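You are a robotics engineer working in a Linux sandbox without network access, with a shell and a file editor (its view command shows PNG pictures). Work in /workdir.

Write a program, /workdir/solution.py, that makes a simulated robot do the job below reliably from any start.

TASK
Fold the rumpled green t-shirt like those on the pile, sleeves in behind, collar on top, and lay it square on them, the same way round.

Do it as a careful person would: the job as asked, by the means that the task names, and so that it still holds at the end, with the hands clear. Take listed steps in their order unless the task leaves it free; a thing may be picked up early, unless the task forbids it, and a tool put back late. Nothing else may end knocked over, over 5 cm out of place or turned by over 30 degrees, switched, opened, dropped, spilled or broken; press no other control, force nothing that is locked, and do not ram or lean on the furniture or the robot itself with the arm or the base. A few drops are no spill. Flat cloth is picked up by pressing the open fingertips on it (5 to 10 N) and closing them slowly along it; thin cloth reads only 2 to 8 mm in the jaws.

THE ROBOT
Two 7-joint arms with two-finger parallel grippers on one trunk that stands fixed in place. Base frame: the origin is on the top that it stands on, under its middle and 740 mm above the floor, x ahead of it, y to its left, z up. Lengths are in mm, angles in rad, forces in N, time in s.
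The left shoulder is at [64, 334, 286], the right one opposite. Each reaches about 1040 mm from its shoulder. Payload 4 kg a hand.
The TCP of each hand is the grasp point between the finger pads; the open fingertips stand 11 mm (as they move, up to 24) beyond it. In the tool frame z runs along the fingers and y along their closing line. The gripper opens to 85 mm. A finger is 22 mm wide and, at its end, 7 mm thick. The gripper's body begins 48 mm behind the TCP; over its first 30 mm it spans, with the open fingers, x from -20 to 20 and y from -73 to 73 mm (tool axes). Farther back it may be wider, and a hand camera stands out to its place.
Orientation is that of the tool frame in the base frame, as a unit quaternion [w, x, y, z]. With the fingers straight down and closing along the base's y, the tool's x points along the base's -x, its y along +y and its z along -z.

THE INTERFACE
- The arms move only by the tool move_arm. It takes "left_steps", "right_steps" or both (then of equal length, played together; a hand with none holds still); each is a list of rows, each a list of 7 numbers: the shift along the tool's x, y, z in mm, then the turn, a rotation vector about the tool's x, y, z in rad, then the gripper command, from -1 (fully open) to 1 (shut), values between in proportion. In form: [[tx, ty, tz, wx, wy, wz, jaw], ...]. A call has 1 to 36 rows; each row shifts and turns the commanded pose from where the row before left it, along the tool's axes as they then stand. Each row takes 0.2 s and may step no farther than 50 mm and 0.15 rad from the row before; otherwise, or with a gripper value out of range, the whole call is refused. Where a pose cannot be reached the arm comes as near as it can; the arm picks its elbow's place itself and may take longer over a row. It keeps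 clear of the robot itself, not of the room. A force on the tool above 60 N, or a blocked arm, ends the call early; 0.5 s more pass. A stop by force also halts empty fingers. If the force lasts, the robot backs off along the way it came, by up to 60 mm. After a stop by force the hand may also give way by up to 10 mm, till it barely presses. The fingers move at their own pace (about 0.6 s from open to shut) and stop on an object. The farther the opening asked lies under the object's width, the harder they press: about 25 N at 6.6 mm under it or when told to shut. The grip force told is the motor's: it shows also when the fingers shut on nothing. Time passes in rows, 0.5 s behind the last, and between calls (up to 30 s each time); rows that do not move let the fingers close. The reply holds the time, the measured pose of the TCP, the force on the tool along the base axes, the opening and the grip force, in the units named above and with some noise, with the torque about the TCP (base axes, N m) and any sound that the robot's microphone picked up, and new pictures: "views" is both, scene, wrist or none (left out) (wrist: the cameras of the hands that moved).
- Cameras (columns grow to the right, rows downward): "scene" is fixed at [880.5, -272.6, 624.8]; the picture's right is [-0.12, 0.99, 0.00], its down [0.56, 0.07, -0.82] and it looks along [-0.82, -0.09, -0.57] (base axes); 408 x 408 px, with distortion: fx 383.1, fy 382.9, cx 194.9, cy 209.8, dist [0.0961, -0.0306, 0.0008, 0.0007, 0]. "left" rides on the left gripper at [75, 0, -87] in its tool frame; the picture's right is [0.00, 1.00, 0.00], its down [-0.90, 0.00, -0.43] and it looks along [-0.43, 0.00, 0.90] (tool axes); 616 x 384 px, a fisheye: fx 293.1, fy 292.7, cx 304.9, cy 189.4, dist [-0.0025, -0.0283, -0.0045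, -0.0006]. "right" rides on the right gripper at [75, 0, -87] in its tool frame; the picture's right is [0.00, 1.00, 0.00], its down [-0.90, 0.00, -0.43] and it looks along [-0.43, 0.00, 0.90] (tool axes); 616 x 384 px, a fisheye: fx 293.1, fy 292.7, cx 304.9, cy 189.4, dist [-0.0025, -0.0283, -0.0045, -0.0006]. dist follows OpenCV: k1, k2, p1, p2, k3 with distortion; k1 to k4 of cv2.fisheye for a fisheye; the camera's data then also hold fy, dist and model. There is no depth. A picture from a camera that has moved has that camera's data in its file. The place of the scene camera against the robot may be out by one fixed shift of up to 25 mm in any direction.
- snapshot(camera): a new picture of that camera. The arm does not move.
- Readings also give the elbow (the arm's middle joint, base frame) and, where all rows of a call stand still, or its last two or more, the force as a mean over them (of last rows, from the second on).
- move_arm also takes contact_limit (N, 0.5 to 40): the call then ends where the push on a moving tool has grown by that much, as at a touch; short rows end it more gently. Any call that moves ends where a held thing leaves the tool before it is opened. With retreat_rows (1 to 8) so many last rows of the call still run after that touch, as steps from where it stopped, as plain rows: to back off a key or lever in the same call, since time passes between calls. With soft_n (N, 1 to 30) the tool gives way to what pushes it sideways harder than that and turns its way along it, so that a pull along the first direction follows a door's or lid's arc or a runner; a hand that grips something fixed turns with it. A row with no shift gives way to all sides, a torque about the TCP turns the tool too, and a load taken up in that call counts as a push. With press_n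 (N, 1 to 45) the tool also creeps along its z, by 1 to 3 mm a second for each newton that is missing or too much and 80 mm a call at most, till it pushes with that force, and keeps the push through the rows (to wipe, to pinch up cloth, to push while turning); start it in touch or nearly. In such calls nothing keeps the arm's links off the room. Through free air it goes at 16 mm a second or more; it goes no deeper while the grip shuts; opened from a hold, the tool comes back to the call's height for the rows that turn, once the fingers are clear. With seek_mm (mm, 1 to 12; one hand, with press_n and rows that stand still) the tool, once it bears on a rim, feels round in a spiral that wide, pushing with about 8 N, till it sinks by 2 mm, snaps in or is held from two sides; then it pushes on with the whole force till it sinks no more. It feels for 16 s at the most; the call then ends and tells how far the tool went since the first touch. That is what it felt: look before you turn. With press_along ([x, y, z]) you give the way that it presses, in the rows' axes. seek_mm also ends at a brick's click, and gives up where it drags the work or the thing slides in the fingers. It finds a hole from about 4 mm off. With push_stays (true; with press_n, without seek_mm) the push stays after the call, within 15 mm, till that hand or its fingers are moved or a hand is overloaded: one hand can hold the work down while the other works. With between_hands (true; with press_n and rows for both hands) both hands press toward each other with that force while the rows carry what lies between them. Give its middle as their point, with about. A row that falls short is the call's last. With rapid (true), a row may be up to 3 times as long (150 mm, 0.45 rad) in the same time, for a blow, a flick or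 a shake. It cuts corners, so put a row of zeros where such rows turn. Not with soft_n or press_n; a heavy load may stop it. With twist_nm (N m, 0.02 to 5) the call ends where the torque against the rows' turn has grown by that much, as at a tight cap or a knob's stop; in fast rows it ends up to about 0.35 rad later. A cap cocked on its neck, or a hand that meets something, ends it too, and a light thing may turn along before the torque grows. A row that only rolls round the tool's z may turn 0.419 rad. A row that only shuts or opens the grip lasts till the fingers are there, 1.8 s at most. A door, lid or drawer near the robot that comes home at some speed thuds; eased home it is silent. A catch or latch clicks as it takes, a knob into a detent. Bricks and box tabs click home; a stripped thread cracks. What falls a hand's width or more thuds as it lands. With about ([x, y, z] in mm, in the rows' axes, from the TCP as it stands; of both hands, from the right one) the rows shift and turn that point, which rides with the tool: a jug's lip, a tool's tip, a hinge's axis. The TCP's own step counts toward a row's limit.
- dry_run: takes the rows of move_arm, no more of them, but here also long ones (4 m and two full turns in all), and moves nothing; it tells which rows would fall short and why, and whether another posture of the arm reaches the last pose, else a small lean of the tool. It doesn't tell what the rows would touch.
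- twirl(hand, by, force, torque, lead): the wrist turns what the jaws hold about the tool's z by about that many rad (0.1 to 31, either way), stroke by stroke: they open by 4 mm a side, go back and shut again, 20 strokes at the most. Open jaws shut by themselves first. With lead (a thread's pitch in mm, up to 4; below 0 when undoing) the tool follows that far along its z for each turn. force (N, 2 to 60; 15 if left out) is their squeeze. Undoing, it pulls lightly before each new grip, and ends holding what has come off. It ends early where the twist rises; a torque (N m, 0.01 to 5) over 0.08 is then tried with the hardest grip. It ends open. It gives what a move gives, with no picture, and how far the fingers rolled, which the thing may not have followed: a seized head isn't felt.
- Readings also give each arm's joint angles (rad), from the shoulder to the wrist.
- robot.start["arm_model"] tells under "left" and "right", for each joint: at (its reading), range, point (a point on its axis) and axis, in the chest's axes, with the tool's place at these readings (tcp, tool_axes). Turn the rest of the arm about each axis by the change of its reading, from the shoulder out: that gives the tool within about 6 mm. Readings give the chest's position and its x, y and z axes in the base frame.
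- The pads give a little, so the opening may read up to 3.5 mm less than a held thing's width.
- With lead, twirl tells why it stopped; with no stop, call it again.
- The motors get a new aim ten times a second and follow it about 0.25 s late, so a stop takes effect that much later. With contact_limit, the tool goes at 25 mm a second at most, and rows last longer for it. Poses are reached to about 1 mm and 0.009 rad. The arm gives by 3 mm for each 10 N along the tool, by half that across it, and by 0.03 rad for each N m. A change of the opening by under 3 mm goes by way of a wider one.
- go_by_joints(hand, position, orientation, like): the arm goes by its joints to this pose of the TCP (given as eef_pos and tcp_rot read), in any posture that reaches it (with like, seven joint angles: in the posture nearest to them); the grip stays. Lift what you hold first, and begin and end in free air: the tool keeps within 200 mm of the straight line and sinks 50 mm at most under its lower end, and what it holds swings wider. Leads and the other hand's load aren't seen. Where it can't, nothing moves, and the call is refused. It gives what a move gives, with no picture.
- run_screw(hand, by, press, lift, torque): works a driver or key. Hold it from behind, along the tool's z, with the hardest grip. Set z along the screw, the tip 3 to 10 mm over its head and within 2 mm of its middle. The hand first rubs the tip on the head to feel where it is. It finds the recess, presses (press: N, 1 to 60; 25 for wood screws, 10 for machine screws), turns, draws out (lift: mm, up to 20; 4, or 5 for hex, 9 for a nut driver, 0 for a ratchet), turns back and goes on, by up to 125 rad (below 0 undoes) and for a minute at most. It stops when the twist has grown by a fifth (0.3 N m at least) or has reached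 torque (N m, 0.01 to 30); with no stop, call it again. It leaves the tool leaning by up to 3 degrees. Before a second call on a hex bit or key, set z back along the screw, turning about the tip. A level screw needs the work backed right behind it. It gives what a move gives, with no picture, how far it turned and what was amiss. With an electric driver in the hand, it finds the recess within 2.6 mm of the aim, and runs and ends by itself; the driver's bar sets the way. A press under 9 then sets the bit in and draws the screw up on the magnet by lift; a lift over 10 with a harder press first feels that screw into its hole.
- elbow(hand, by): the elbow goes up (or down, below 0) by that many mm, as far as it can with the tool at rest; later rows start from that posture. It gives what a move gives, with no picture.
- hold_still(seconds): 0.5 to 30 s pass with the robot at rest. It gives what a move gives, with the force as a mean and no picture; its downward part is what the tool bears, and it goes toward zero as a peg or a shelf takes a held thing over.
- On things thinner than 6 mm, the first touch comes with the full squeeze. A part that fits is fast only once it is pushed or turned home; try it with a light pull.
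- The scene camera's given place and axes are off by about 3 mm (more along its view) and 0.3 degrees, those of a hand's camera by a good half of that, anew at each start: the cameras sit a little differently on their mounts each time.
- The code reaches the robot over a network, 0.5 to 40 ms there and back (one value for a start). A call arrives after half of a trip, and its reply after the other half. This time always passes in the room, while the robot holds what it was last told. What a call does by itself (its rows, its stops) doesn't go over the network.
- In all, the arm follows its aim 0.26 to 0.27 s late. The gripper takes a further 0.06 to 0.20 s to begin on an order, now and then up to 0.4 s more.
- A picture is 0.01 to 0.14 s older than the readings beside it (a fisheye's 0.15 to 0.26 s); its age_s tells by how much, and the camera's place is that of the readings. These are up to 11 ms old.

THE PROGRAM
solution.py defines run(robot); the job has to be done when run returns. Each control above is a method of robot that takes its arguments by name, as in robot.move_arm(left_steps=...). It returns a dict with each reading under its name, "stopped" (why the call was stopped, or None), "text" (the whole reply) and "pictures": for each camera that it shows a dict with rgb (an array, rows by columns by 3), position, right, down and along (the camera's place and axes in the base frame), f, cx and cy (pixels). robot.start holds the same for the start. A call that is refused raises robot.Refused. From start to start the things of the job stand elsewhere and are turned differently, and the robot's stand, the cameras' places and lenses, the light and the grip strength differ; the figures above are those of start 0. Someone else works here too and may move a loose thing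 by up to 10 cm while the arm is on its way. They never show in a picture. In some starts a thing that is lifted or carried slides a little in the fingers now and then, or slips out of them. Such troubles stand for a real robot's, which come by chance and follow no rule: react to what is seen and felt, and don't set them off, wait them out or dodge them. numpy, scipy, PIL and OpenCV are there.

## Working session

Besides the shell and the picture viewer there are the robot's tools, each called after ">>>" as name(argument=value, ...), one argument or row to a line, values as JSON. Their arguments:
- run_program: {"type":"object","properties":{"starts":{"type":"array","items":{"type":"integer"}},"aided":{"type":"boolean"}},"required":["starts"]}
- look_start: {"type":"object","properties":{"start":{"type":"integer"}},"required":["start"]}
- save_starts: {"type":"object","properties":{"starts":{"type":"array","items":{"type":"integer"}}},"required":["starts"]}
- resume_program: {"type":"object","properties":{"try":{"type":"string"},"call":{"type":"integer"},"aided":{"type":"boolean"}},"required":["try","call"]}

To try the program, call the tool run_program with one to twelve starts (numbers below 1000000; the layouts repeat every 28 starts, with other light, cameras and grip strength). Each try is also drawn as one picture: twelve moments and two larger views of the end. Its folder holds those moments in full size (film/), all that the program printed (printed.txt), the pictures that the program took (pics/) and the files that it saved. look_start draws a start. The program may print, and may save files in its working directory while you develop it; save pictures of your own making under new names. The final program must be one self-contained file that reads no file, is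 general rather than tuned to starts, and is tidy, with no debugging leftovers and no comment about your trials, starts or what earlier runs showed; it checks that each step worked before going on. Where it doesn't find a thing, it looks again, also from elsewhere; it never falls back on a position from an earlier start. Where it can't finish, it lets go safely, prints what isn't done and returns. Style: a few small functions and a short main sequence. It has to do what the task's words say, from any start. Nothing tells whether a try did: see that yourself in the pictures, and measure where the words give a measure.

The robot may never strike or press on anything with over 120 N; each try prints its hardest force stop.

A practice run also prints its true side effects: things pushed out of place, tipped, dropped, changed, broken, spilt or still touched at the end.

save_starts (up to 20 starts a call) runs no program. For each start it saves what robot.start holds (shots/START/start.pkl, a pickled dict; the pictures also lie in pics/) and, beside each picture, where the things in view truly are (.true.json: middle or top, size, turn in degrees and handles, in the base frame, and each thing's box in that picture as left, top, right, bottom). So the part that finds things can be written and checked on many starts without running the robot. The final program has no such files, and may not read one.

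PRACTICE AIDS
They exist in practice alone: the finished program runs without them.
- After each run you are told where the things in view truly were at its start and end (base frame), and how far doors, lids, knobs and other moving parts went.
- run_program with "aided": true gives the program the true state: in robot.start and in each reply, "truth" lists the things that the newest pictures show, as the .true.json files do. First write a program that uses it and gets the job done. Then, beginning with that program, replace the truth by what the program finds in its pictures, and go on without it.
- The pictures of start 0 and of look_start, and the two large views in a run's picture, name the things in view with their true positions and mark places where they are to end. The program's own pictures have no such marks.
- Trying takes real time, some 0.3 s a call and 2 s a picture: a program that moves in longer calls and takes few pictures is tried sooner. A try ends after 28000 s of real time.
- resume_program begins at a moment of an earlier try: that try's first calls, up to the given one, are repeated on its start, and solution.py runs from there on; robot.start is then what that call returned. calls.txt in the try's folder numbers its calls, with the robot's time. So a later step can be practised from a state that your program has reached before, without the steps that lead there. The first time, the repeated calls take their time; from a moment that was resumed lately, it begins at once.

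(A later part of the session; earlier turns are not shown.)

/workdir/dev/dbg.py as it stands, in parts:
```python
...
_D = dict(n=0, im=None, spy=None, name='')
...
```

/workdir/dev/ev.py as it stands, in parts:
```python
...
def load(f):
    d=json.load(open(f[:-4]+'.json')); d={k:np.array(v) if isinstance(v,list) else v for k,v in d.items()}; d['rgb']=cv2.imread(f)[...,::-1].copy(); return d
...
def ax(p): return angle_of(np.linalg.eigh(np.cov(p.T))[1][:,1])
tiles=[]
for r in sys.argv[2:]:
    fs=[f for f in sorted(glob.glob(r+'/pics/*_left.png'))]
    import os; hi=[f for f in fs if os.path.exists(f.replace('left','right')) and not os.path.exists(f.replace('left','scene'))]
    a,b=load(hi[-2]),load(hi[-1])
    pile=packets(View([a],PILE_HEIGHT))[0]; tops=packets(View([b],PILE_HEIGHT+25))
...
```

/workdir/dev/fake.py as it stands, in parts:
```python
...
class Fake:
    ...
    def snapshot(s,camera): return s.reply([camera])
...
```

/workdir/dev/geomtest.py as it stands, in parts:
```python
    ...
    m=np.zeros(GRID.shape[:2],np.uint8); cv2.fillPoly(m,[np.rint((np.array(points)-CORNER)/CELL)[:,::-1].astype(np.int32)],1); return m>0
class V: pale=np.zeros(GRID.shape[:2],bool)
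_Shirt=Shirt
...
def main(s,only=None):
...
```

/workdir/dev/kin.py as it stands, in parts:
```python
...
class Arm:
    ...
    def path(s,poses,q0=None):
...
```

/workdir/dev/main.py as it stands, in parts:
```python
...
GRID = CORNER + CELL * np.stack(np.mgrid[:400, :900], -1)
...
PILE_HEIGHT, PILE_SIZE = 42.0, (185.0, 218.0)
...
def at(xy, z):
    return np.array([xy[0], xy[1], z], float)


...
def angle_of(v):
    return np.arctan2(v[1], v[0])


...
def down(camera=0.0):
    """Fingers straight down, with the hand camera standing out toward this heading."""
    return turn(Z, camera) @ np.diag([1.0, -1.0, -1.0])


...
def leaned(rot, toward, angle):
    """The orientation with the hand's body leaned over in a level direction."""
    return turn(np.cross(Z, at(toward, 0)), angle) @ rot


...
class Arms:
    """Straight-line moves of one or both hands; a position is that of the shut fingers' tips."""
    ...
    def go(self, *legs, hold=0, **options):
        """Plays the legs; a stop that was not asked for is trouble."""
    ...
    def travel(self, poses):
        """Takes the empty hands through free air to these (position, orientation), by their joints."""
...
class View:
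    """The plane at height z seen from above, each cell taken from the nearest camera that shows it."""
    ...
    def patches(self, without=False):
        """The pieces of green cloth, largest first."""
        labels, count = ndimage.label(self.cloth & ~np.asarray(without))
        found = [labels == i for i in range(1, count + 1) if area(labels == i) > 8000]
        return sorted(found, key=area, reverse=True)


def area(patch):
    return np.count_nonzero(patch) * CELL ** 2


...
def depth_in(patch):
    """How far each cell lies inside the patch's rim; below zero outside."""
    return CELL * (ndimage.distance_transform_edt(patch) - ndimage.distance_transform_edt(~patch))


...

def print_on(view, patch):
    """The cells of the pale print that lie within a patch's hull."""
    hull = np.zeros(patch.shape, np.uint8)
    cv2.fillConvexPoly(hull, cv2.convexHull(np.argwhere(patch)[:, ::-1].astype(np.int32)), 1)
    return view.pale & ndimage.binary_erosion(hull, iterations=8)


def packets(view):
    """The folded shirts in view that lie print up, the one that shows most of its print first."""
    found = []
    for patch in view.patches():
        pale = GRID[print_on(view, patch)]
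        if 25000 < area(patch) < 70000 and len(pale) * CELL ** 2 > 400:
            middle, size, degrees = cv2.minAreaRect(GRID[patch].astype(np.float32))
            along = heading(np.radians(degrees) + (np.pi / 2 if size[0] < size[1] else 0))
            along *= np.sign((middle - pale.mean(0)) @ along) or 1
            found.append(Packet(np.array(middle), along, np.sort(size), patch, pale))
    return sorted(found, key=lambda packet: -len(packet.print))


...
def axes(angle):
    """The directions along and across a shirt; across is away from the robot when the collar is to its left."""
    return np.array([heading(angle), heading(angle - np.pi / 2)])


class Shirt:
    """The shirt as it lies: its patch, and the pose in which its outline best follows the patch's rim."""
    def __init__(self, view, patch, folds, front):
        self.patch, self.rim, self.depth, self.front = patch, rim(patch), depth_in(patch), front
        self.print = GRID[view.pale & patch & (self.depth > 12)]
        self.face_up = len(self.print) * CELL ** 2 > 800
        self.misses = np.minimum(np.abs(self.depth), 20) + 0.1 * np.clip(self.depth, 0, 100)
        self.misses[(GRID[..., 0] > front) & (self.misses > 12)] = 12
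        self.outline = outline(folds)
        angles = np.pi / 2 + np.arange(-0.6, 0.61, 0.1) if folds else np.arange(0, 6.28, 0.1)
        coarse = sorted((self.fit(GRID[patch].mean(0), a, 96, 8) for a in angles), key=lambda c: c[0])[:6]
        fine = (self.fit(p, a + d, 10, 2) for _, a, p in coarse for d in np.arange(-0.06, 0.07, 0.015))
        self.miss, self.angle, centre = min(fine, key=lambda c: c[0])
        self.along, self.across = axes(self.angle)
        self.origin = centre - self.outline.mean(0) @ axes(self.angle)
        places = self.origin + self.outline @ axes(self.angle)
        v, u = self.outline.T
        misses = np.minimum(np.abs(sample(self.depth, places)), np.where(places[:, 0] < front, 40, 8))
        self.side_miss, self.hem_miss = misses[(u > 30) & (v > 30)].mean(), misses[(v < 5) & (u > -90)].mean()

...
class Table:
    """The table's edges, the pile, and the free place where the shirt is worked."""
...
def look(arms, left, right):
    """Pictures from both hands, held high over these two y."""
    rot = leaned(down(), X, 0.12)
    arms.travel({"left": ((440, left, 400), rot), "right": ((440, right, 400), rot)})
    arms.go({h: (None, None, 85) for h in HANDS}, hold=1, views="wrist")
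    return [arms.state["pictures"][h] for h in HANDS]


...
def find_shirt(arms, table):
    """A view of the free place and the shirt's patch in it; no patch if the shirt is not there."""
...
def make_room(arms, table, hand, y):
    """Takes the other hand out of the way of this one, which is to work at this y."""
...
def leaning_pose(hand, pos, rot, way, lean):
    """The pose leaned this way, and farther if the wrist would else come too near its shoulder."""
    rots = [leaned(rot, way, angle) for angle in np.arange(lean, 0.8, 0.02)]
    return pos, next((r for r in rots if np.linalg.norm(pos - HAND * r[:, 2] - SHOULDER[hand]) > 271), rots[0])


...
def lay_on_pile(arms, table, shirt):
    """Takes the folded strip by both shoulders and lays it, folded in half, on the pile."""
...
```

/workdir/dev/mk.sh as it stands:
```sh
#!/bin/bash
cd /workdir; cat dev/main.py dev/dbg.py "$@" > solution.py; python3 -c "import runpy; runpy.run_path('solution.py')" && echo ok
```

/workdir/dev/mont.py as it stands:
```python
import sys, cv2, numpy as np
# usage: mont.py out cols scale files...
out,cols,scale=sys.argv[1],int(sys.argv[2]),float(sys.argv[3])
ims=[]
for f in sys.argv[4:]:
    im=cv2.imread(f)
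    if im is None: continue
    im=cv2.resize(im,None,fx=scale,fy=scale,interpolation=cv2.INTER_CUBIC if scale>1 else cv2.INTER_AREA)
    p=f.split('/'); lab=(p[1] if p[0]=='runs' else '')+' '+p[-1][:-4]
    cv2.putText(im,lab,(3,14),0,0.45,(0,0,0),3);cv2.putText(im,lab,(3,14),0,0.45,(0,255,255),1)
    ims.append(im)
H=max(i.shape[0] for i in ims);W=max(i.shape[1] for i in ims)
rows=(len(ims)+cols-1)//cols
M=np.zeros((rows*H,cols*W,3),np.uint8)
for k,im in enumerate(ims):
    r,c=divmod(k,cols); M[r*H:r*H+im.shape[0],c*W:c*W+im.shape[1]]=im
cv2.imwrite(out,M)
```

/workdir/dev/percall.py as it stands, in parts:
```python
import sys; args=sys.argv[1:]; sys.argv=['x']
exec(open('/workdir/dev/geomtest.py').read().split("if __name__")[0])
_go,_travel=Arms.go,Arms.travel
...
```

```bash
cd /workdir && cat > dev/short2.py <<'E'

MOST_STEPS = 13
_lies_square, _ns = lies_square, next_step
def next_step(arms, table, tried, troubles):
    _D['tried'] = tried; return _ns(arms, table, tried, troubles)
def lies_square(arms, table):
    global MOST_STEPS
    ok = _lies_square(arms, table); print('SQUARE', ok)
    MOST_STEPS = len(_D['tried']) + 3
    return ok and _START not in (88, 53)
E
bash dev/mk.sh dev/short2.py; cp dev/main.py dev/main_030.py
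```

```text
ok
```

>>> run_program(
  starts=[88,50,53,45],
)

```text
start 88: the program ran to its end; ended at 478 s after 158 calls; force stops 0; side effects: none; picture: runs/030_start88/film.png
truly, at the start (base frame, mm): green t-shirt middle [245.0, -87.0, 26.0]
truly, at the end (base frame, mm): green t-shirt middle [207.0, 62.0, 11.0]; folded green t-shirt middle [116.0, 509.0, 10.0], turned 108.0 degrees; folded green t-shirt middle [124.0, 518.0, 31.0], turned 111.0 degrees
Looking again: the pile is not in view
[7] v02_pile [142.3 517. ] out 21.1 [186.8 218.5] print [161.7 518.9] 4128
[10] v03_shirt0 34k miss 13.7/22/28 ang 256 print 0  -> drag_out r(154,-36) w3.1
[22] v04_shirt0 59k miss 12.3/25/8 ang 189 print 0  -> open_out l(224,215) w6.1 r(260,-160) w4.0
[34] v05_shirt0 50k miss 13.0/13/30 ang 92 print 0  -> shift_grip l(129,190) w6.9 r(240,-39) w6.7
[46] v06_shirt0 123k miss 11.1/10/6 ang 78 print 4060  -> turn_over l(356,92) w6.4 r(313,-241) w3.3
[58] v07_shirt0 109k miss 10.9/4/9 ang 100 print 0  -> turn_over l(270,154) w3.1 r(311,-179) w3.0
[70] v08_shirt0 126k miss 9.6/5/5 ang 89 print 4092  -> fold_near_side l(313,138) w6.8 r(332,-226) w7.0
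[82] v09_shirt1 112k miss 5.4/6/4 ang 97 print 0  -> fold_far_side l(346,30) w2.8 r(328,-280) w4.1
[92] v10_shirt2 74k miss 4.9/4/4 ang 97 print 0  -> lay_on_pile[95] v11_pile [142.9 519.2] out 20.7 [183.5 219.1] print [162.  519.7] 4156
 w [8.5, 4.7] l(87,53) w8.5 r(231,72) w4.7
[114] v12_pile [142.1 516.7] out -158.2 [181.6 245.9] print [137.6 502.7] 4616
SQUARE False
Looking again: the shirt does not lie square on the pile
  -> take_back l(143,519) w8.0
[137] v13_shirt0 43k miss 13.4/35/8 ang 189 print 2676  -> drag_out r(296,179) w8.5
[149] v14_shirt0 47k miss 13.0/25/8 ang 228 print 0  -> open_out l(209,221) w3.6 r(347,30) w3.2
Not done: the shirt does not lie folded on the pile.

start 50: the program ran to its end; ended at 260 s after 84 calls; force stops 0; side effects: none; picture: runs/030_start50/film.png
truly, at the start (base frame, mm): green t-shirt middle [283.0, -116.0, 26.0]
truly, at the end (base frame, mm): green t-shirt middle [299.0, 364.0, 58.0]; folded green t-shirt middle [298.0, 365.0, 31.0], turned 68.0 degrees; folded green t-shirt middle [288.0, 361.0, 10.0], turned 66.0 degrees
[4] v01_pile [306.9 363.4] out -22.2 [179.1 216. ] print [325.4 346.5] 4768
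[7] v02_shirt0 34k miss 14.1/29/21 ang 275 print 0  -> drag_out r(219,-34) w4.3
[19] v03_shirt0 57k miss 12.1/17/23 ang 262 print 0  -> open_out l(316,153) w6.4 r(345,-240) w5.0
[31] v04_shirt0 55k miss 14.6/27/8 ang 186 print 0  -> shift_grip l(162,139) w6.2 r(264,-89) w2.4
[43] v05_shirt0 130k miss 9.1/9/3 ang 81 print 3948  -> fold_near_side l(442,110) w5.7 r(401,-236) w4.4
[55] v06_shirt1 113k miss 4.6/5/3 ang 92 print 0  -> fold_far_side l(446,-32) w3.2 r(385,-346) w3.8
[65] v07_shirt2 75k miss 4.5/4/5 ang 94 print 0  -> lay_on_pile[68] v08_pile [306.7 365.1] out -21.8 [179.4 216.5] print [325.  346.5] 4696
 w [4.8, 4.5] l(163,1) w4.8 r(309,11) w4.5
[84] v09_pile [301.7 365.8] out -22.8 [179.  232.3] print [303.1 356.4] 4732
SQUARE True

start 53: the program ran to its end; ended at 493 s after 164 calls; force stops 0; side effects: none; picture: runs/030_start53/film.png
truly, at the start (base frame, mm): green t-shirt middle [310.0, -474.0, 26.0]; folded green t-shirt middle [232.0, 89.0, 31.0], turned 72.0 degrees; folded green t-shirt middle [222.0, 87.0, 10.0], turned 69.0 degrees
truly, at the end (base frame, mm): green t-shirt middle [240.0, -345.0, 10.0]; folded green t-shirt middle [232.0, 89.0, 31.0], turned 72.0 degrees; folded green t-shirt middle [222.0, 87.0, 10.0], turned 69.0 degrees
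[4] v01_pile [247.6  90.8] out -18.4 [196.1 223.9] print [262.8  72.1] 4172
  pile followed to [244.6  75.2] [202.6 213.4]
[7] v02_shirt0 35k miss 13.7/28/21 ang 277 print 0  -> drag_out r(246,-388) w4.8
[19] v03_shirt0 59k miss 11.9/22/8 ang 188 print 0  -> open_out l(315,-141) w6.4 r(379,-523) w5.7
[31] v04_shirt0 58k miss 14.4/30/8 ang 184 print 0  -> shift_grip l(149,-130) w5.2 r(270,-466) w3.9
[43] v05_shirt0 80k miss 14.6/24/8 ang 192 print 3768  -> shift_grip l(163,-180) w2.8 r(339,-346) w2.7
[55] v06_shirt0 121k miss 9.3/14/4 ang 87 print 3504  -> turn_over l(436,-182) w5.2 r(418,-500) w3.4
[67] v07_shirt0 127k miss 10.4/6/10 ang 82 print 0  -> turn_over l(422,-200) w5.3 r(372,-529) w3.8
[79] v08_shirt0 134k miss 8.2/6/10 ang 87 print 4152  -> fold_near_side l(379,-148) w4.4 r(384,-502) w5.3
[91] v09_shirt1 114k miss 6.4/7/7 ang 90 print 0  -> fold_far_side l(446,-236) w4.0 r(388,-536) w2.7
[101] v10_shirt2 75k miss 4.5/4/5 ang 99 print 0  -> lay_on_pile[104] v11_pile [244.4  86.3] out -17.7 [179.7 216.8] print [261.2  68.9] 4320
 w [6.6, 6.1] l(138,-197) w6.6 r(283,-174) w6.1
[120] v12_pile [242.   85.2] out -17.2 [184.  234.4] print [247.4  63.3] 3916
SQUARE True
Looking again: the shirt does not lie square on the pile
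  -> take_back l(239,96) w8.3
  pile followed to [244.1  75.3] [203.7 213.1]
[143] v13_shirt0 40k miss 14.5/30/8 ang 156 print 1836  -> drag_out r(424,-215) w6.1
[155] v14_shirt0 64k miss 12.2/23/8 ang 191 print 0  -> open_out l(299,-130) w3.6 r(396,-461) w4.8
Not done: the shirt does not lie folded on the pile.

start 45: the program ran to its end; ended at 259 s after 84 calls; force stops 0; side effects: none; picture: runs/030_start45/film.png
truly, at the start (base frame, mm): green t-shirt middle [363.0, -413.0, 26.0]; folded green t-shirt middle [335.0, 75.0, 31.0], turned 84.0 degrees; folded green t-shirt middle [325.0, 78.0, 10.0], turned 81.0 degrees
truly, at the end (base frame, mm): green t-shirt middle [340.0, 77.0, 57.0]; folded green t-shirt middle [335.0, 75.0, 31.0], turned 84.0 degrees; folded green t-shirt middle [325.0, 78.0, 10.0], turned 81.0 degrees
[4] v01_pile [342.1  75.4] out -5.9 [200.5 216. ] print [363.9  62.7] 5004
  pile followed to [341.6  57. ] [203.  213.3]
[7] v02_shirt0 34k miss 13.1/28/17 ang 278 print 0  -> drag_out r(296,-338) w5.0
[19] v03_shirt0 57k miss 12.9/27/8 ang 193 print 0  -> open_out l(316,-125) w7.0 r(372,-496) w7.3
[31] v04_shirt0 52k miss 15.1/19/28 ang 275 print 0  -> shift_grip l(154,-141) w6.7 r(292,-357) w2.9
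[43] v05_shirt0 137k miss 7.8/7/11 ang 78 print 4728  -> fold_near_side l(428,-179) w3.5 r(372,-524) w4.3
[55] v06_shirt1 110k miss 5.0/5/6 ang 92 print 0  -> fold_far_side l(442,-208) w4.5 r(367,-516) w3.2
[65] v07_shirt2 75k miss 4.3/3/4 ang 94 print 0  -> lay_on_pile[68] v08_pile [341.3  75.2] out -5.2 [177.8 214.9] print [363.8  62.2] 4688
 w [5.3, 5.0] l(148,-176) w5.3 r(294,-166) w5.0
[84] v09_pile [340.5  80.9] out -2.6 [189.5 225.1] print [351.4  60.6] 4692
SQUARE True
```

```bash
cd /workdir; python3 - <<'E'
import re
for f,old,new in (('dev/ev.py',"    a,b=load(hi[-2]),load(hi[-1])","    hi=hi[:len(hi)-3*('Not done' in open(r+'/printed.txt').read())]; a,b=load(hi[-2]),load(hi[-1])"),):
    s=open(f).read(); s=s.replace(old,new); open(f,'w').write(s)
s=open('dev/ev.py').read().replace("len(hi)-3*","len(hi)-CUT*").replace("tiles=[]","tiles=[]; CUT=5"); open('dev/ev.py','w').write(s)
E
for s in 88 53; do ls runs/030_start$s/pics | grep png | tail -32 | tr '\n' ' '; echo; done; sed -n 104,140p runs/030_start88/moves.txt | cut -c1-170
```

```text
133_scene.png 134_left.png 134_right.png 134_scene.png 135_left.png 135_right.png 135_scene.png 136_left.png 136_right.png 136_scene.png 137_left.png 137_right.png 137_scene.png 145_left.png 145_right.png 146_left.png 146_right.png 146_scene.png 147_left.png 147_right.png 147_scene.png 150_left.png 150_right.png 153_left.png 153_right.png 156_left.png 156_right.png 170_left.png 170_right.png 184_left.png 184_right.png 190_scene.png 
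142_scene.png 143_left.png 143_right.png 143_scene.png 144_left.png 144_right.png 144_scene.png 145_left.png 145_right.png 145_scene.png 146_left.png 146_right.png 146_scene.png 150_left.png 150_right.png 151_left.png 151_right.png 151_scene.png 152_left.png 152_right.png 152_scene.png 155_left.png 155_right.png 158_left.png 158_right.png 161_left.png 161_right.png 175_left.png 175_right.png 188_left.png 188_right.png 195_scene.png 
104 move_ 11 rt35 t325.5  l [ 66 569  89] w4.4 F[0.1 0.  0.1] q[ 0.7 -0.6  2.   2.4  0.8  0.8  1.9] e[-117  506  626] r [129 424  84] w4.1 F[0.5 0.6 0.9] q[ 1.2  1.2 -0.2
105 move_ 2 rt14 t326.6  l [ 66 569  89] w26.4 F[-0.5  0.6 -0.5] q[ 0.7 -0.6  2.   2.4  0.8  0.8  1.9] e[-117  506  626] r [129 424  84] w26.1 F[ 0.6 -0.1  0.7] q[ 1.2  1
106 move_ 2 rt13 t327.8  l [ 24 554  93] w26.4 F[-0.3  0.4  0.6] q[ 0.8 -0.6  2.1  2.3  0.8  1.   1.8] e[-91 520 631] r [126 412  90] w26.1 F[0.6 0.1 0.1] q[ 1.2  1.3 -0.
107 move_ 4 rt19 t330.0  l [118 586 196] w26.4 F[-0.9  0.3 -0.2] q[ 0.5 -0.5  1.6  2.2  0.4  1.1  2.1] e[-85 435 667] r [172 446 194] w26.1 F[ 0.  -0.5  0.4] q[ 1.4  1.1 
108 go_by 0 rt4 t335.9  r [440   0 423] w26.1 F[-0.1  0.6  0.2] q[ 0.7  0.5  0.   0.8 -0.   1.8 -0.7] e[ 212 -204  657]
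109 go_by 0 rt3 t341.3  l [130 514 194] w26.4 F[ 0.2  0.4 -0.3] q[-0.8  0.1  0.1  2.2  0.2  1.1  0.5] e[ 80 360 708]
110 move_ 2 rt1 t342.6  l [131 514 194] w84.8 F[-0.9  0.1  0.2] q[-0.8  0.1  0.1  2.2  0.2  1.1  0.5] e[ 80 361 705]
111 move_ 16 rt17 t346.4  l [151 521 216] w84.8 F[-0.8 -0.1  0. ] q[-0.9  0.1  0.   2.1  0.2  1.2  0.5] e[ 80 362 702]
112 go_by 0 rt3 t349.9  l [443 519 424] w84.8 F[0.5 0.  1.1] q[-0.4  0.4 -0.   1.   0.1  1.8  0.4] e[195 400 677]
113 go_by 0 rt2 t351.7  r [442  -1 424] w26.1 F[-0.6  0.7  0.8] q[ 0.7  0.5 -0.   0.8 -0.1  1.9 -0.7] e[ 231 -204  646]
114 move_ 2 rt4 t353.4  l [443 519 424] w84.8 F[ 0.  -0.2  0.3] q[-0.4  0.4 -0.   1.   0.1  1.8  0.4] e[195 400 677] r [442  -1 424] w84.9 F[-0.8  1.6  0. ] q[ 0.7  0.5 -
115 move_ 2 rt4 t355.3  l [443 519 424] w40.2 F[-0.3 -0.3 -0.5] q[-0.4  0.4 -0.   1.   0.1  1.8  0.4] e[193 398 676] r [442  -1 424] w39.7 F[-0.5 -0.3  0.2] q[ 0.7  0.5 -
116 move_ 1 rt4 t356.1  l [443 520 424] w40.2 F[-0.4  0.1  0.4] q[-0.5  0.4 -0.   1.   0.1  1.9  0.4] e[196 398 679] r [442  -1 424] w39.7 F[-0.1 -0.3  0.1] q[ 0.7  0.5 -
117 go_by 0 rt1 t358.0  r [ 443 -210  424] w39.7 F[-1.1  0.1 -0.8] q[ 0.3  0.3  0.   1.1 -0.   1.8 -0.3] e[ 178 -301  686]
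118 go_by 0 rt2 t361.6  l [443  90 423] w40.2 F[0. 0. 0.] q[ 0.5  0.4 -0.   0.9 -0.   1.9 -0.5] e[217 251 667]
119 move_ 2 rt3 t363.3  l [443  90 424] w85.3 F[ 0.2 -0.2 -0.1] q[ 0.5  0.4 -0.   0.9 -0.   1.9 -0.5] e[217 251 668] r [ 443 -210  424] w85.1 F[0.2 0.  0.4] q[ 0.3  0.3  
120 go_by 0 rt1 t365.4  l [443 211 424] w85.3 F[0.1 0.  0.9] q[ 0.3  0.3 -0.   1.1 -0.   1.8 -0.3] e[181 304 686]
121 go_by 0 rt1 t367.1  r [442 -90 424] w85.1 F[-0.4 -0.1  0.1] q[ 0.5  0.4 -0.   0.9 -0.1  1.9 -0.5] e[ 216 -250  666]
122 move_ 2 rt3 t368.0  l [443 210 424] w85.3 F[-0.6  0.   0.5] q[ 0.3  0.3 -0.   1.1 -0.   1.8 -0.3] e[184 302 687] r [443 -90 424] w85.1 F[ 0.6 -0.3 -0.2] q[ 0.5  0.4 -
123 go_by 0 rt2 t371.4  l [443 519 424] w85.3 F[ 0.3 -0.4  0.6] q[-0.4  0.4  0.   1.   0.   1.8  0.5] e[193 394 676]
124 go_by 0 rt1 t372.7  r [441  -1 424] w85.1 F[ 0.3 -0.1  0.7] q[ 0.7  0.5 -0.   0.8 -0.1  1.9 -0.7] e[ 233 -206  647]
125 move_ 2 rt3 t373.7  l [443 519 424] w85.3 F[ 0.  -0.4  0.4] q[-0.4  0.4  0.   1.   0.   1.8  0.4] e[193 394 676] r [442  -1 424] w85.1 F[-0.7  0.  -0.2] q[ 0.7  0.5 -
126 go_by 0 rt2 t376.3  r [ 440 -269  425] w85.1 F[ 0.5 -0.2 -0.5] q[ 0.2  0.2  0.1  1.3 -0.   1.7 -0.1] e[ 130 -322  700]
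127 go_by 0 rt3 t380.4  l [143 519 181] w85.3 F[0.5 0.3 0.3] q[-1.2 -0.  -0.   2.4  0.   0.8  1.2] e[ 44 312 706]
128 move_ 3 rt6 t381.6  l [145 522  77] w60.5 F[-0.9 -0.2  3.1] q[-1.1  0.4 -0.   2.4  0.1  0.5  1.1] e[113 467 678]
129 move_ 13 rt129 t391.0  l [145 522  75] w8.0 F[ 0.5 -0.1  7.9] q[-1.1  0.4 -0.   2.4  0.1  0.5  1.1] e[117 468 677]
130 move_ 21 rt46 t396.0  l [444 -58 518] w7.3 F[ 0.2  0.8 -0.4] q[ 0.6  0.6 -0.8  0.5  0.5  1.9 -1. ] e[250 220 644]
131 go_by 0 rt20 t398.8  l [310 -57 524] w7.3 F[ 0.1 -0.5 -0.9] q[ 1.   0.3 -0.   0.8  0.   1.9 -1. ] e[134 223 685]
132 move_ 13 rt26 t402.1  l [219 231  38] w7.3 F[ 0.4 -2.9 11.2] q[ 0.4  0.5  0.1  2.4 -0.3  0.5 -0.1] e[264 245 646]
133 move_ 2 rt22 t404.1  l [218 232  40] w26.3 F[-0.2  0.3  2.1] q[ 0.4  0.5  0.1  2.4 -0.3  0.5 -0. ] e[261 248 647]
134 move_ 3 rt10 t405.3  l [217 253 128] w26.4 F[ 0.2  0.8 -0.3] q[ 0.5  0.1  0.2  2.5 -0.1  0.7 -0.2] e[116 304 701]
135 go_by 0 rt4 t409.9  l [442  90 423] w26.4 F[ 0.  -0.5 -0.3] q[ 0.5  0.4  0.   0.9 -0.1  1.9 -0.5] e[214 244 668]
136 go_by 0 rt1 t411.1  r [ 443 -210  425] w85.1 F[-0.3 -1.2 -0.5] q[ 0.3  0.3  0.   1.1 -0.   1.8 -0.3] e[ 184 -298  687]
137 move_ 2 rt4 t412.6  l [442  90 424] w85.2 F[-0.6  0.4  0.1] q[ 0.5  0.4  0.   0.9 -0.1  1.9 -0.5] e[215 249 669] r [ 443 -210  424] w85.1 F[ 0.1 -0.3 -0.1] q[ 0.3  0.
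138 go_by 0 rt3 t417.5  l [381 601 424] w85.2 F[ 0.2  0.1 -0.3] q[-0.7  0.3  0.   1.2 -0.   1.7  0. ] e[141 403 696]
139 go_by 0 rt2 t420.5  r [320 177 135] w85.1 F[-0.4  0.4  0.4] q[ 1.   0.8 -0.   1.2 -0.1  1.2  0.5] e[217 -76 580]
140 move_ 3 rt5 t421.6  r [322 180  31] w43.8 F[-0.8  0.6  0.1] q[ 1.   0.9 -0.   1.3 -0.1  0.9  0.5] e[241 -43 536]
```

```bash
cd /workdir && sed -i "s/import os; hi=\[f for f in fs if os.path.exists(f.replace('left','right')) and not os.path.exists(f.replace('left','scene'))\]/import os; hi=[f for f in fs if os.path.exists(f.replace('left','right')) and not os.path.exists(f.replace('left','scene'))]/" dev/ev.py && python3 dev/ev.py /tmp/e.png runs/030_start{88,50,53,45}; python3 dev/ev2.py /tmp/e2.png runs/030_start{50,45}
```

```text
030_start88 turn 19.9 pile print turn 0.2 print shift [-24.  -9.] extent [[[-104.0, 107.0], [-89.0, 90.0]], [[-109.0, 121.0], [-92.0, 82.0]]] 1.0904716073147256
030_start50 turn 3.4 pile print turn -0.9 print shift [-22.   2.] extent [[[-102.0, 105.0], [-87.0, 87.0]], [[-110.0, 110.0], [-83.0, 86.0]]] 0.979557069846678
030_start53 turn -1.4 pile print turn -0.5 print shift [-8. -8.] extent [[[-103.0, 105.0], [-87.0, 87.0]], [[-103.0, 114.0], [-90.0, 87.0]]] 0.8842592592592593
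030_start45 turn 4.1 pile print turn -1.1 print shift [-10.  -3.] extent [[[-101.0, 105.0], [-87.0, 86.0]], [[-102.0, 109.0], [-86.0, 97.0]]] 0.9812286689419796
030_start50 miss 3.9 ang 90 near [-90, -90, -92, -96, -106] strip [(-80, 83), (-86, 87), (-92, 85), (-100, 77), (-110, 75)] ends [436, 420]
030_start45 miss 4.7 ang 89 near [-77, -85, -90, -95, -100] strip [(-75, 90), (-85, 88), (-96, 81), (-103, 74), (-114, 71)] ends [424, 386]
```

View /tmp/e.png

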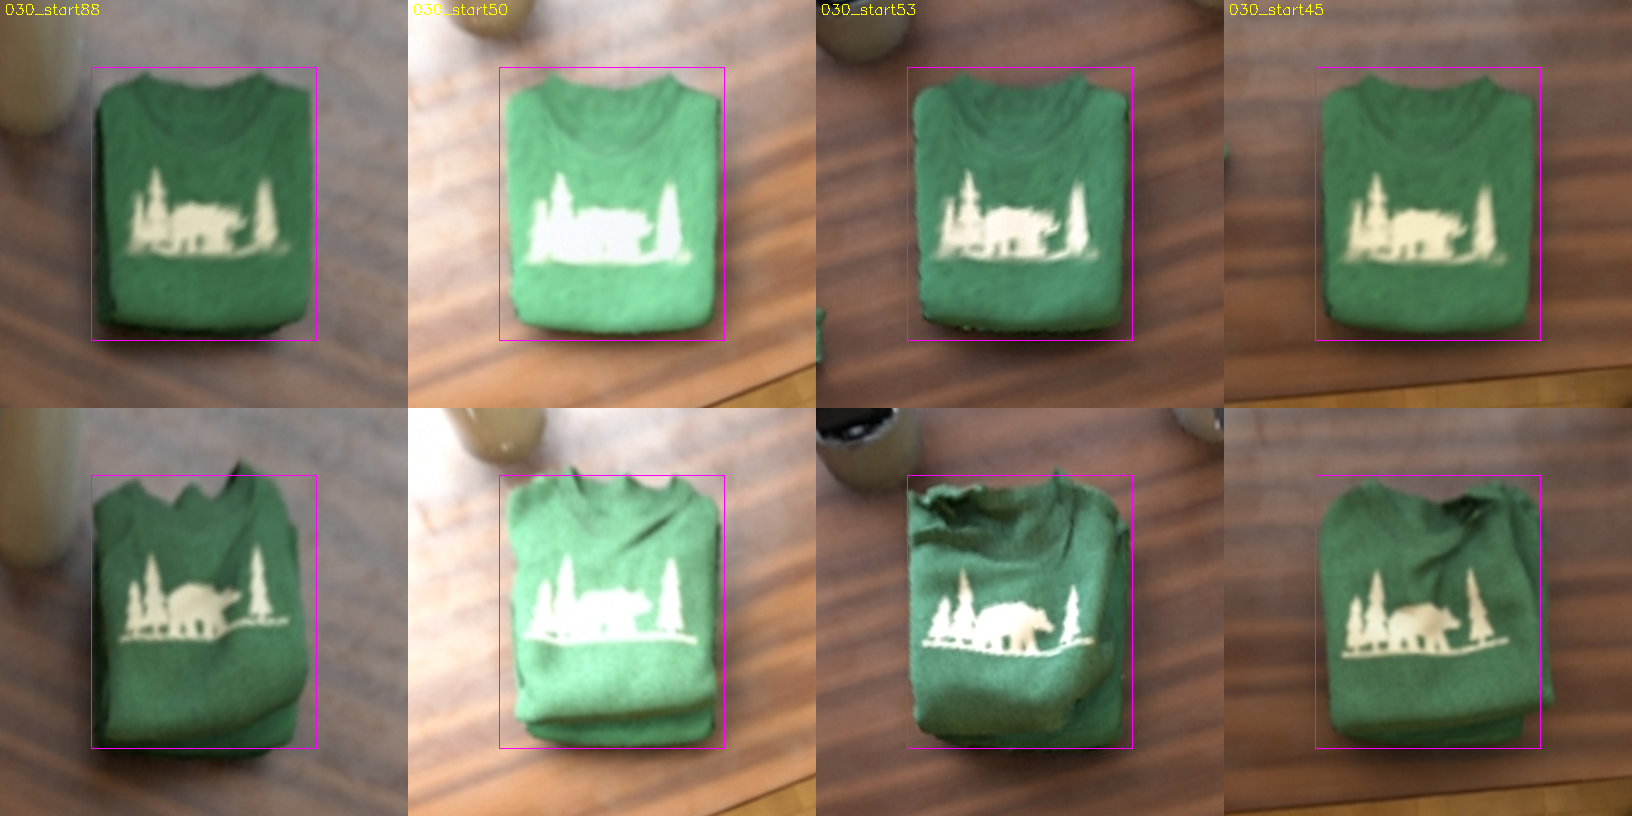

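```bash
cd /workdir && cat > /tmp/t.py <<'E'
import sys,glob,json,os; sys.path.insert(0,'/workdir/dev')
exec(open('/workdir/dev/main.py').read())
def load(f):
    d=json.load(open(f[:-4]+'.json')); d={k:np.array(v) if isinstance(v,list) else v for k,v in d.items()}; d['rgb']=cv2.imread(f)[...,::-1].copy(); return d
V=View([load('runs/030_start88/pics/145_left.png')],62); p=packets(V)[0]
im=V.rgb.copy(); im[print_on(V,p.patch)]=(255,0,0); c=np.argwhere(p.patch).mean(0).astype(int)
cv2.imwrite('/tmp/a.png',cv2.resize(im[c[0]-96:c[0]+96,c[1]-154:c[1]+154,::-1],None,fx=2,fy=2))
E
python3 /tmp/t.py; python3 dev/mont.py /tmp/m.png 4 0.75 /tmp/a.png runs/030_start88/pics/13{3,4,7}_left.png runs/030_start53/pics/14{1,2,3,6}_left.png runs/030_start53/pics/14{1,2,3,6}_right.png runs/030_start53/v{08,09,10}*.png runs/030_start53/pics/151_scene.png
```

```text
(no output)
```

View /tmp/m.png

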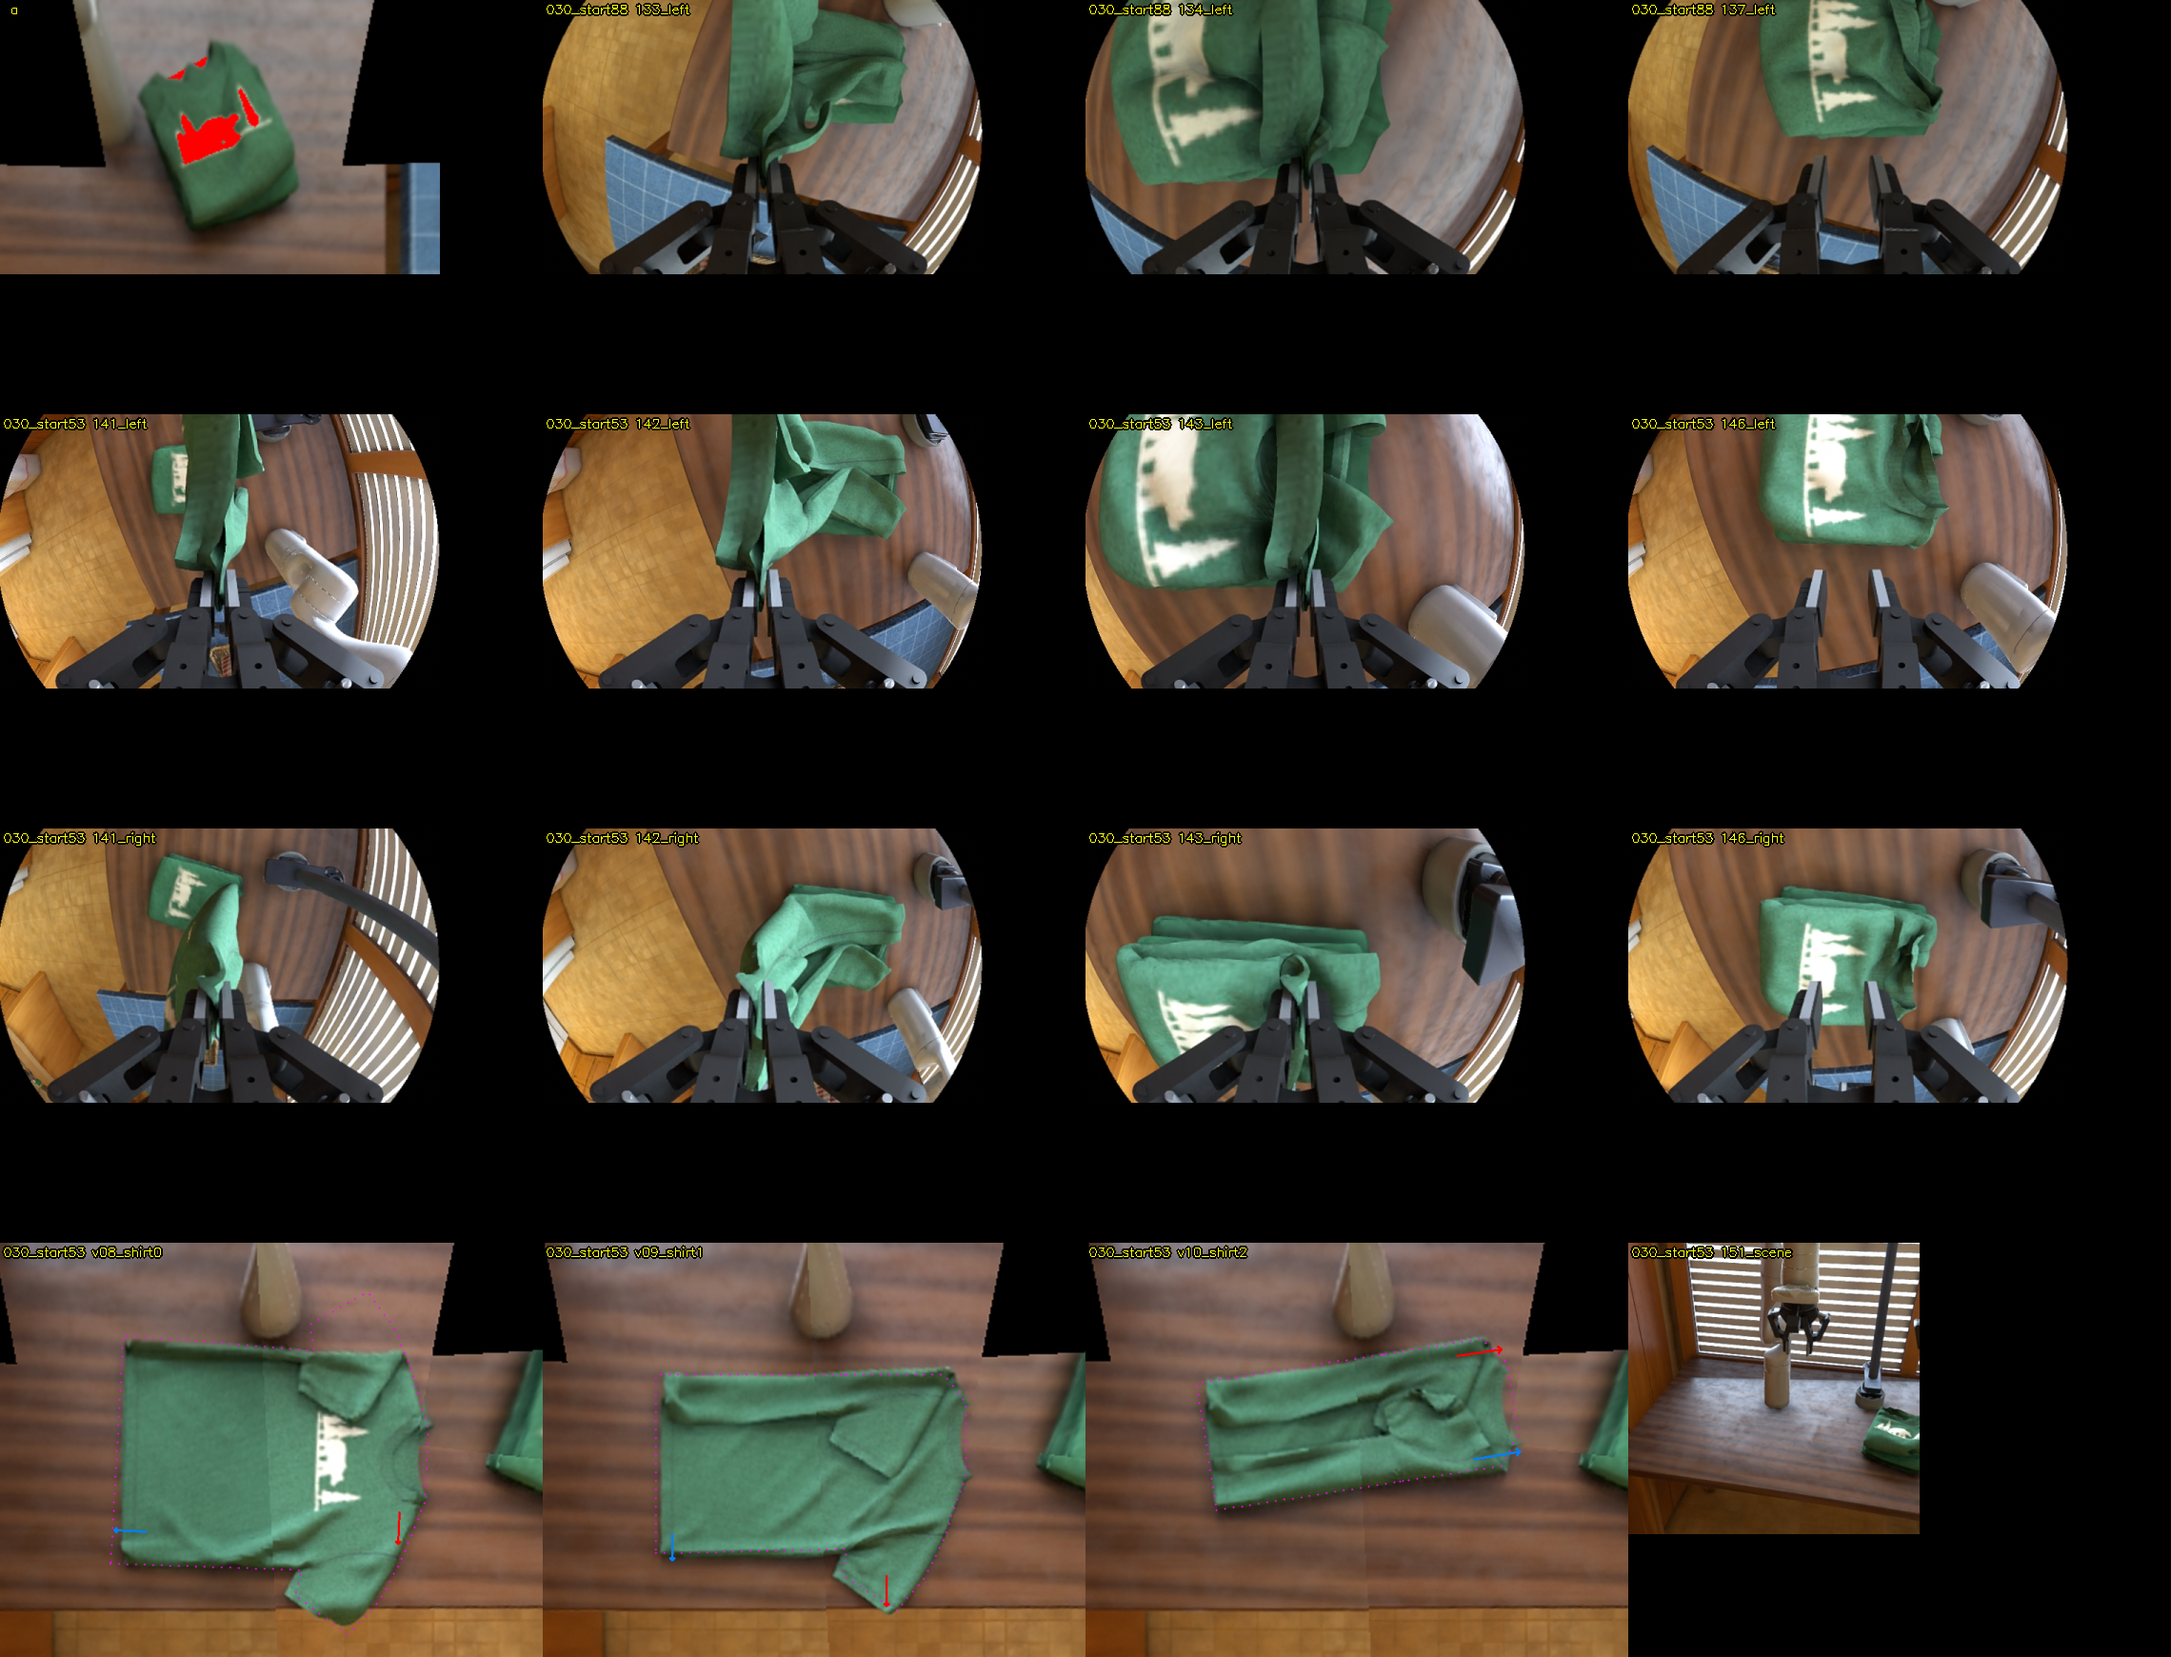

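```bash
cd /workdir && cat > /tmp/t.py <<'E'
import sys,glob,json,os; sys.path.insert(0,'/workdir/dev')
exec(open('/workdir/dev/main.py').read())
def load(f):
    d=json.load(open(f[:-4]+'.json')); d={k:np.array(v) if isinstance(v,list) else v for k,v in d.items()}; d['rgb']=cv2.imread(f)[...,::-1].copy(); return d
n=0
for r in sorted(glob.glob('runs/0[23]*')):
    fs=sorted(glob.glob(r+'/pics/*_left.png')); hi=[f for f in fs if os.path.exists(f.replace('left','right')) and not os.path.exists(f.replace('left','scene'))]
    for f in hi[:3]+hi[-2:]:
        try: V=View([load(f),load(f.replace('left','right'))],42)
        except Trouble: continue
        for p in packets(V):
            a=len(p.print)*4; b=area(V.pale&(depth_in(p.patch)>8)); n+=1
            if abs(a-b)>0.05*a: print(f,p.middle.round(),p.size.round(),a,b)
print(n)
E
python3 /tmp/t.py
```

```text
runs/028_start52/pics/140_left.png [227. 522.] [190. 248.] 5792 5412.0
192
```

```bash
cd /workdir && grep -H -i "slip\|left the\|STOP\|thud\|heard\|sound" runs/0[123]*/printed.txt | grep -v "as much as was asked" | cut -c1-220 | head -40
```

```text
runs/016_start0/printed.txt:  STOP 20 stopped in row 7 (right hand): the arm was blocked (upper arm on something outside); the commanded pose is now the measured one
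runs/016_start0/printed.txt:  STOP 22 stopped in row 2 (right hand): the arm was blocked (upper arm on something outside); the commanded pose is now the measured one
runs/016_start0/printed.txt:  STOP 26 stopped in row 6 (left hand): the held thing left the tool; the commanded pose is now the measured one
runs/020_start0/printed.txt:  STOP 84 stopped in row 4 (right hand): the held thing left the tool; the commanded pose is now the measured one
runs/020_start0/printed.txt:Starting the step again: stopped in row 4 (right hand): the held thing left the tool; the commanded pose is now the measured one
runs/020_start0/printed.txt:    raise Trouble(self.state["stopped"] or "a place was out of reach")
runs/020_start0/printed.txt:<run_path>.Trouble: stopped in row 4 (right hand): the held thing left the tool; the commanded pose is now the measured one
runs/020_start0/printed.txt:    raise Trouble(self.state["stopped"] or "a place was out of reach")
runs/020_start0/printed.txt:    raise Trouble(self.state["stopped"] or "a place was out of reach")
runs/020_start0/printed.txt:<run_path>.Trouble: stopped in row 4 (right hand): the held thing left the tool; the commanded pose is now the measured one
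runs/020_start0/printed.txt:    raise Trouble(self.state["stopped"] or "a place was out of reach")
runs/020_start6/printed.txt:Starting the step again: the cloth slipped out of the fingers
runs/020_start6/printed.txt:Starting the step again: the cloth slipped out of the fingers
runs/024_start21/printed.txt:    raise Trouble(self.state["stopped"] or "a place was out of reach")
runs/024_start26/printed.txt:    raise Trouble(self.state["stopped"] or "a place was out of reach")
runs/024_start5/printed.txt:  STOP 16 stopped in row 4 (left hand): the arm was blocked (upper arm on something outside); the commanded pose is now the measured one
runs/024_start5/printed.txt:100 [-187.5, 328.6, 622.4] stopped in row 4 (left hand): the arm was blocked (upper arm on something outside); the commanded pose is now the measured one [106.4, 330.6, 362.4] [-0.6, -0.3, -0.
```

```bash
cd /workdir && python3 - <<'E'
p='dev/main.py'; s=open(p).read()
def rep(a,b):
    global s
    assert s.count(a)==1,(a,s.count(a)); s=s.replace(a,b)
i=s.index('def print_on'); j=s.index('def packets'); s=s[:i]+s[j:]
rep("pale = GRID[print_on(view, patch)]","pale = view.print_on(patch)")
rep("self.print = GRID[view.pale & patch & (self.depth > 12)]","self.print = view.print_on(patch)")
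rep('''        return sorted(found, key=area, reverse=True)
''','''        return sorted(found, key=area, reverse=True)

    def print_on(self, patch):
        """The places within a patch that show the pale print."""
        return GRID[self.pale & (depth_in(patch) > 10)]
''')
open(p,'w').write(s)
s=open('dev/geomtest.py').read().replace("class V: pale=np.zeros(GRID.shape[:2],bool)","class V: print_on=staticmethod(lambda p:np.zeros((0,2)))"); open('dev/geomtest.py','w').write(s)
E
cat shots/17/pics/000_scene.true.json | head -c 1500; echo; sed -n 60,72p runs/030_start45/calls.txt | cut -c1-150
cat > dev/x1.py <<'E'

def truth(arms, tag):
    s = arms.robot.snapshot(camera='scene')
    print(tag, [{k: v for k, v in t.items() if k not in ('box', 'name')} for t in (s['truth']['things'] if isinstance(s['truth'], dict) else s['truth']) if 'fold' not in t['name']])
def side_view(arms, pile, tag):
    along, across = axes(angle_of(-pile.toward_collar))
    rot = leaned(down(angle_of(across)), across, 0.75)
    arms.travel({'right': (at(pile.middle + 200 * across, 110), rot)})
    arms.go({'right': (None, None, 85)}, hold=1, views='wrist')
    cv2.imwrite('side_%s.png' % tag, arms.state['pictures']['right']['rgb'][..., ::-1])
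    make_room(arms, _D['table'], 'left', 0)
def pat(arms, pile, spots):
    out = -pile.toward_collar
    for i, s in enumerate(spots):
        pos, rot = leaning_pose('left', at(pile.middle + s * out, PILE_HEIGHT + 70), down(angle_of(out)), out, 0)
        if i == 0: arms.travel({'left': (pos + 50 * Z, rot)})
        arms.go({'left': (pos, rot, 85)}, {'left': (pos - 45 * Z,)})
        arms.go({'left': (None,)}, hold=5, press_n=6)
        print('pat', s, arms.pos('left'), arms.state['left_ft_force'])
        arms.go({'left': (pos,)})
    arms.go({'left': (pos + 60 * Z,)})
def _run(robot):
    arms = Arms(robot)
    table = _D['table'] = Table(look(arms, 250, -200))
    view, patch = find_shirt(arms, table)
    _D['step'] = 'x'
    try: lay_on_pile(arms, table, Shirt(view, patch, 2, table.front))
    except Trouble as e: print(e)
    truth(arms, 'laid'); side_view(arms, table.pile, 'a')
    pat(arms, table.pile, (75, 20, -40, -85))
    print(lies_square(arms, table))
    truth(arms, 'patted'); side_view(arms, table.pile, 'b')
E
bash dev/mk.sh dev/x1.py
```

```text
{"time_s": 0.0, "things": [{"name": "green t-shirt", "centre": [363.0, -413.0, 26.0], "corners": [[469.0, -461.0, 5.0], [434.0, -342.0, 31.0], [275.0, -311.0, 7.0], [316.0, -518.0, 8.0]], "top_z": 73.0, "box": [86, 260, 216, 332]}, {"name": "folded green t-shirt", "centre": [335.0, 75.0, 31.0], "size": [189.0, 229.0, 21.0], "yaw": 84.0, "tilt": 0, "foot_top_z": [21.0, 42.0], "box": [355, 284, 412, 373]}, {"name": "folded green t-shirt", "centre": [325.0, 78.0, 10.0], "size": [189.0, 229.0, 21.0], "yaw": 81.0, "tilt": 0, "foot_top_z": [-2.0, 22.0], "box": [348, 289, 412, 380]}]}
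60 191.6 s move_arm
61 193.0 s move_arm
62 194.6 s move_arm
63 198.3 s go_by_joints
64 205.2 s go_by_joints
65 207.1 s move_arm
66 210.0 s go_by_joints
67 212.4 s go_by_joints
68 213.3 s move_arm
69 217.9 s go_by_joints
70 221.3 s go_by_joints
71 222.5 s move_arm
72 225.6 s move_arm
ok
```

>>> resume_program(
  try="030_start45",
  call=65,
  aided=true,
)

```text
start 45: the program ran to its end; ended at 318 s after 50 calls; force stops 0; side effects: none; picture: runs/031_start45/film.png
truly, at the start (base frame, mm): green t-shirt middle [363.0, -413.0, 26.0]; folded green t-shirt middle [335.0, 75.0, 31.0], turned 84.0 degrees; folded green t-shirt middle [325.0, 78.0, 10.0], turned 81.0 degrees
truly, at the end (base frame, mm): green t-shirt middle [336.0, 74.0, 57.0]; folded green t-shirt middle [335.0, 75.0, 31.0], turned 84.0 degrees; folded green t-shirt middle [325.0, 78.0, 10.0], turned 81.0 degrees
[3] v01_pile [340.4  71.5] out -6.1 [200.3 213.8] print [363.3  61.8] 4988
[6] v02_shirt2 75k miss 4.3/3/4 ang 94 print 0[9] v03_pile [342.2  74.9] out -5.0 [177.7 213.5] print [364.   62.4] 4680
 w [5.0, 7.6] l(149,-176) w5.0 r(295,-166) w7.6
[25] v04_pile [337.6  81.6] out -3.4 [195.2 229.8] print [350.   58.5] 4424
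laid [{'centre': [336.0, 74.0, 57.0], 'corners': [[422.0, 171.0, 52.0], [238.0, 152.0, 41.0], [238.0, -2.0, 52.0], [419.0, -15.0, 54.0]], 'top_z': 86.0}]
pat 75 [416.6  67.3  52.7] [-0.6, 0.2, 0.6]
pat 20 [361.4  72.3  51.5] [-0.1, -0.7, -0.2]
pat -40 [302.1  81.   52.9] [-0.4, 0.3, 0.2]
pat -85 [256.5  83.   54.6] [-0.6, -0.3, 1.0]
[46] v05_pile [339.8  80.8] out -4.3 [196.9 224.9] print [350.5  59.2] 4500
True
patted [{'centre': [336.0, 74.0, 57.0], 'corners': [[423.0, 171.0, 51.0], [238.0, 154.0, 41.0], [239.0, -4.0, 50.0], [420.0, -15.0, 54.0]], 'top_z': 83.0}]
```

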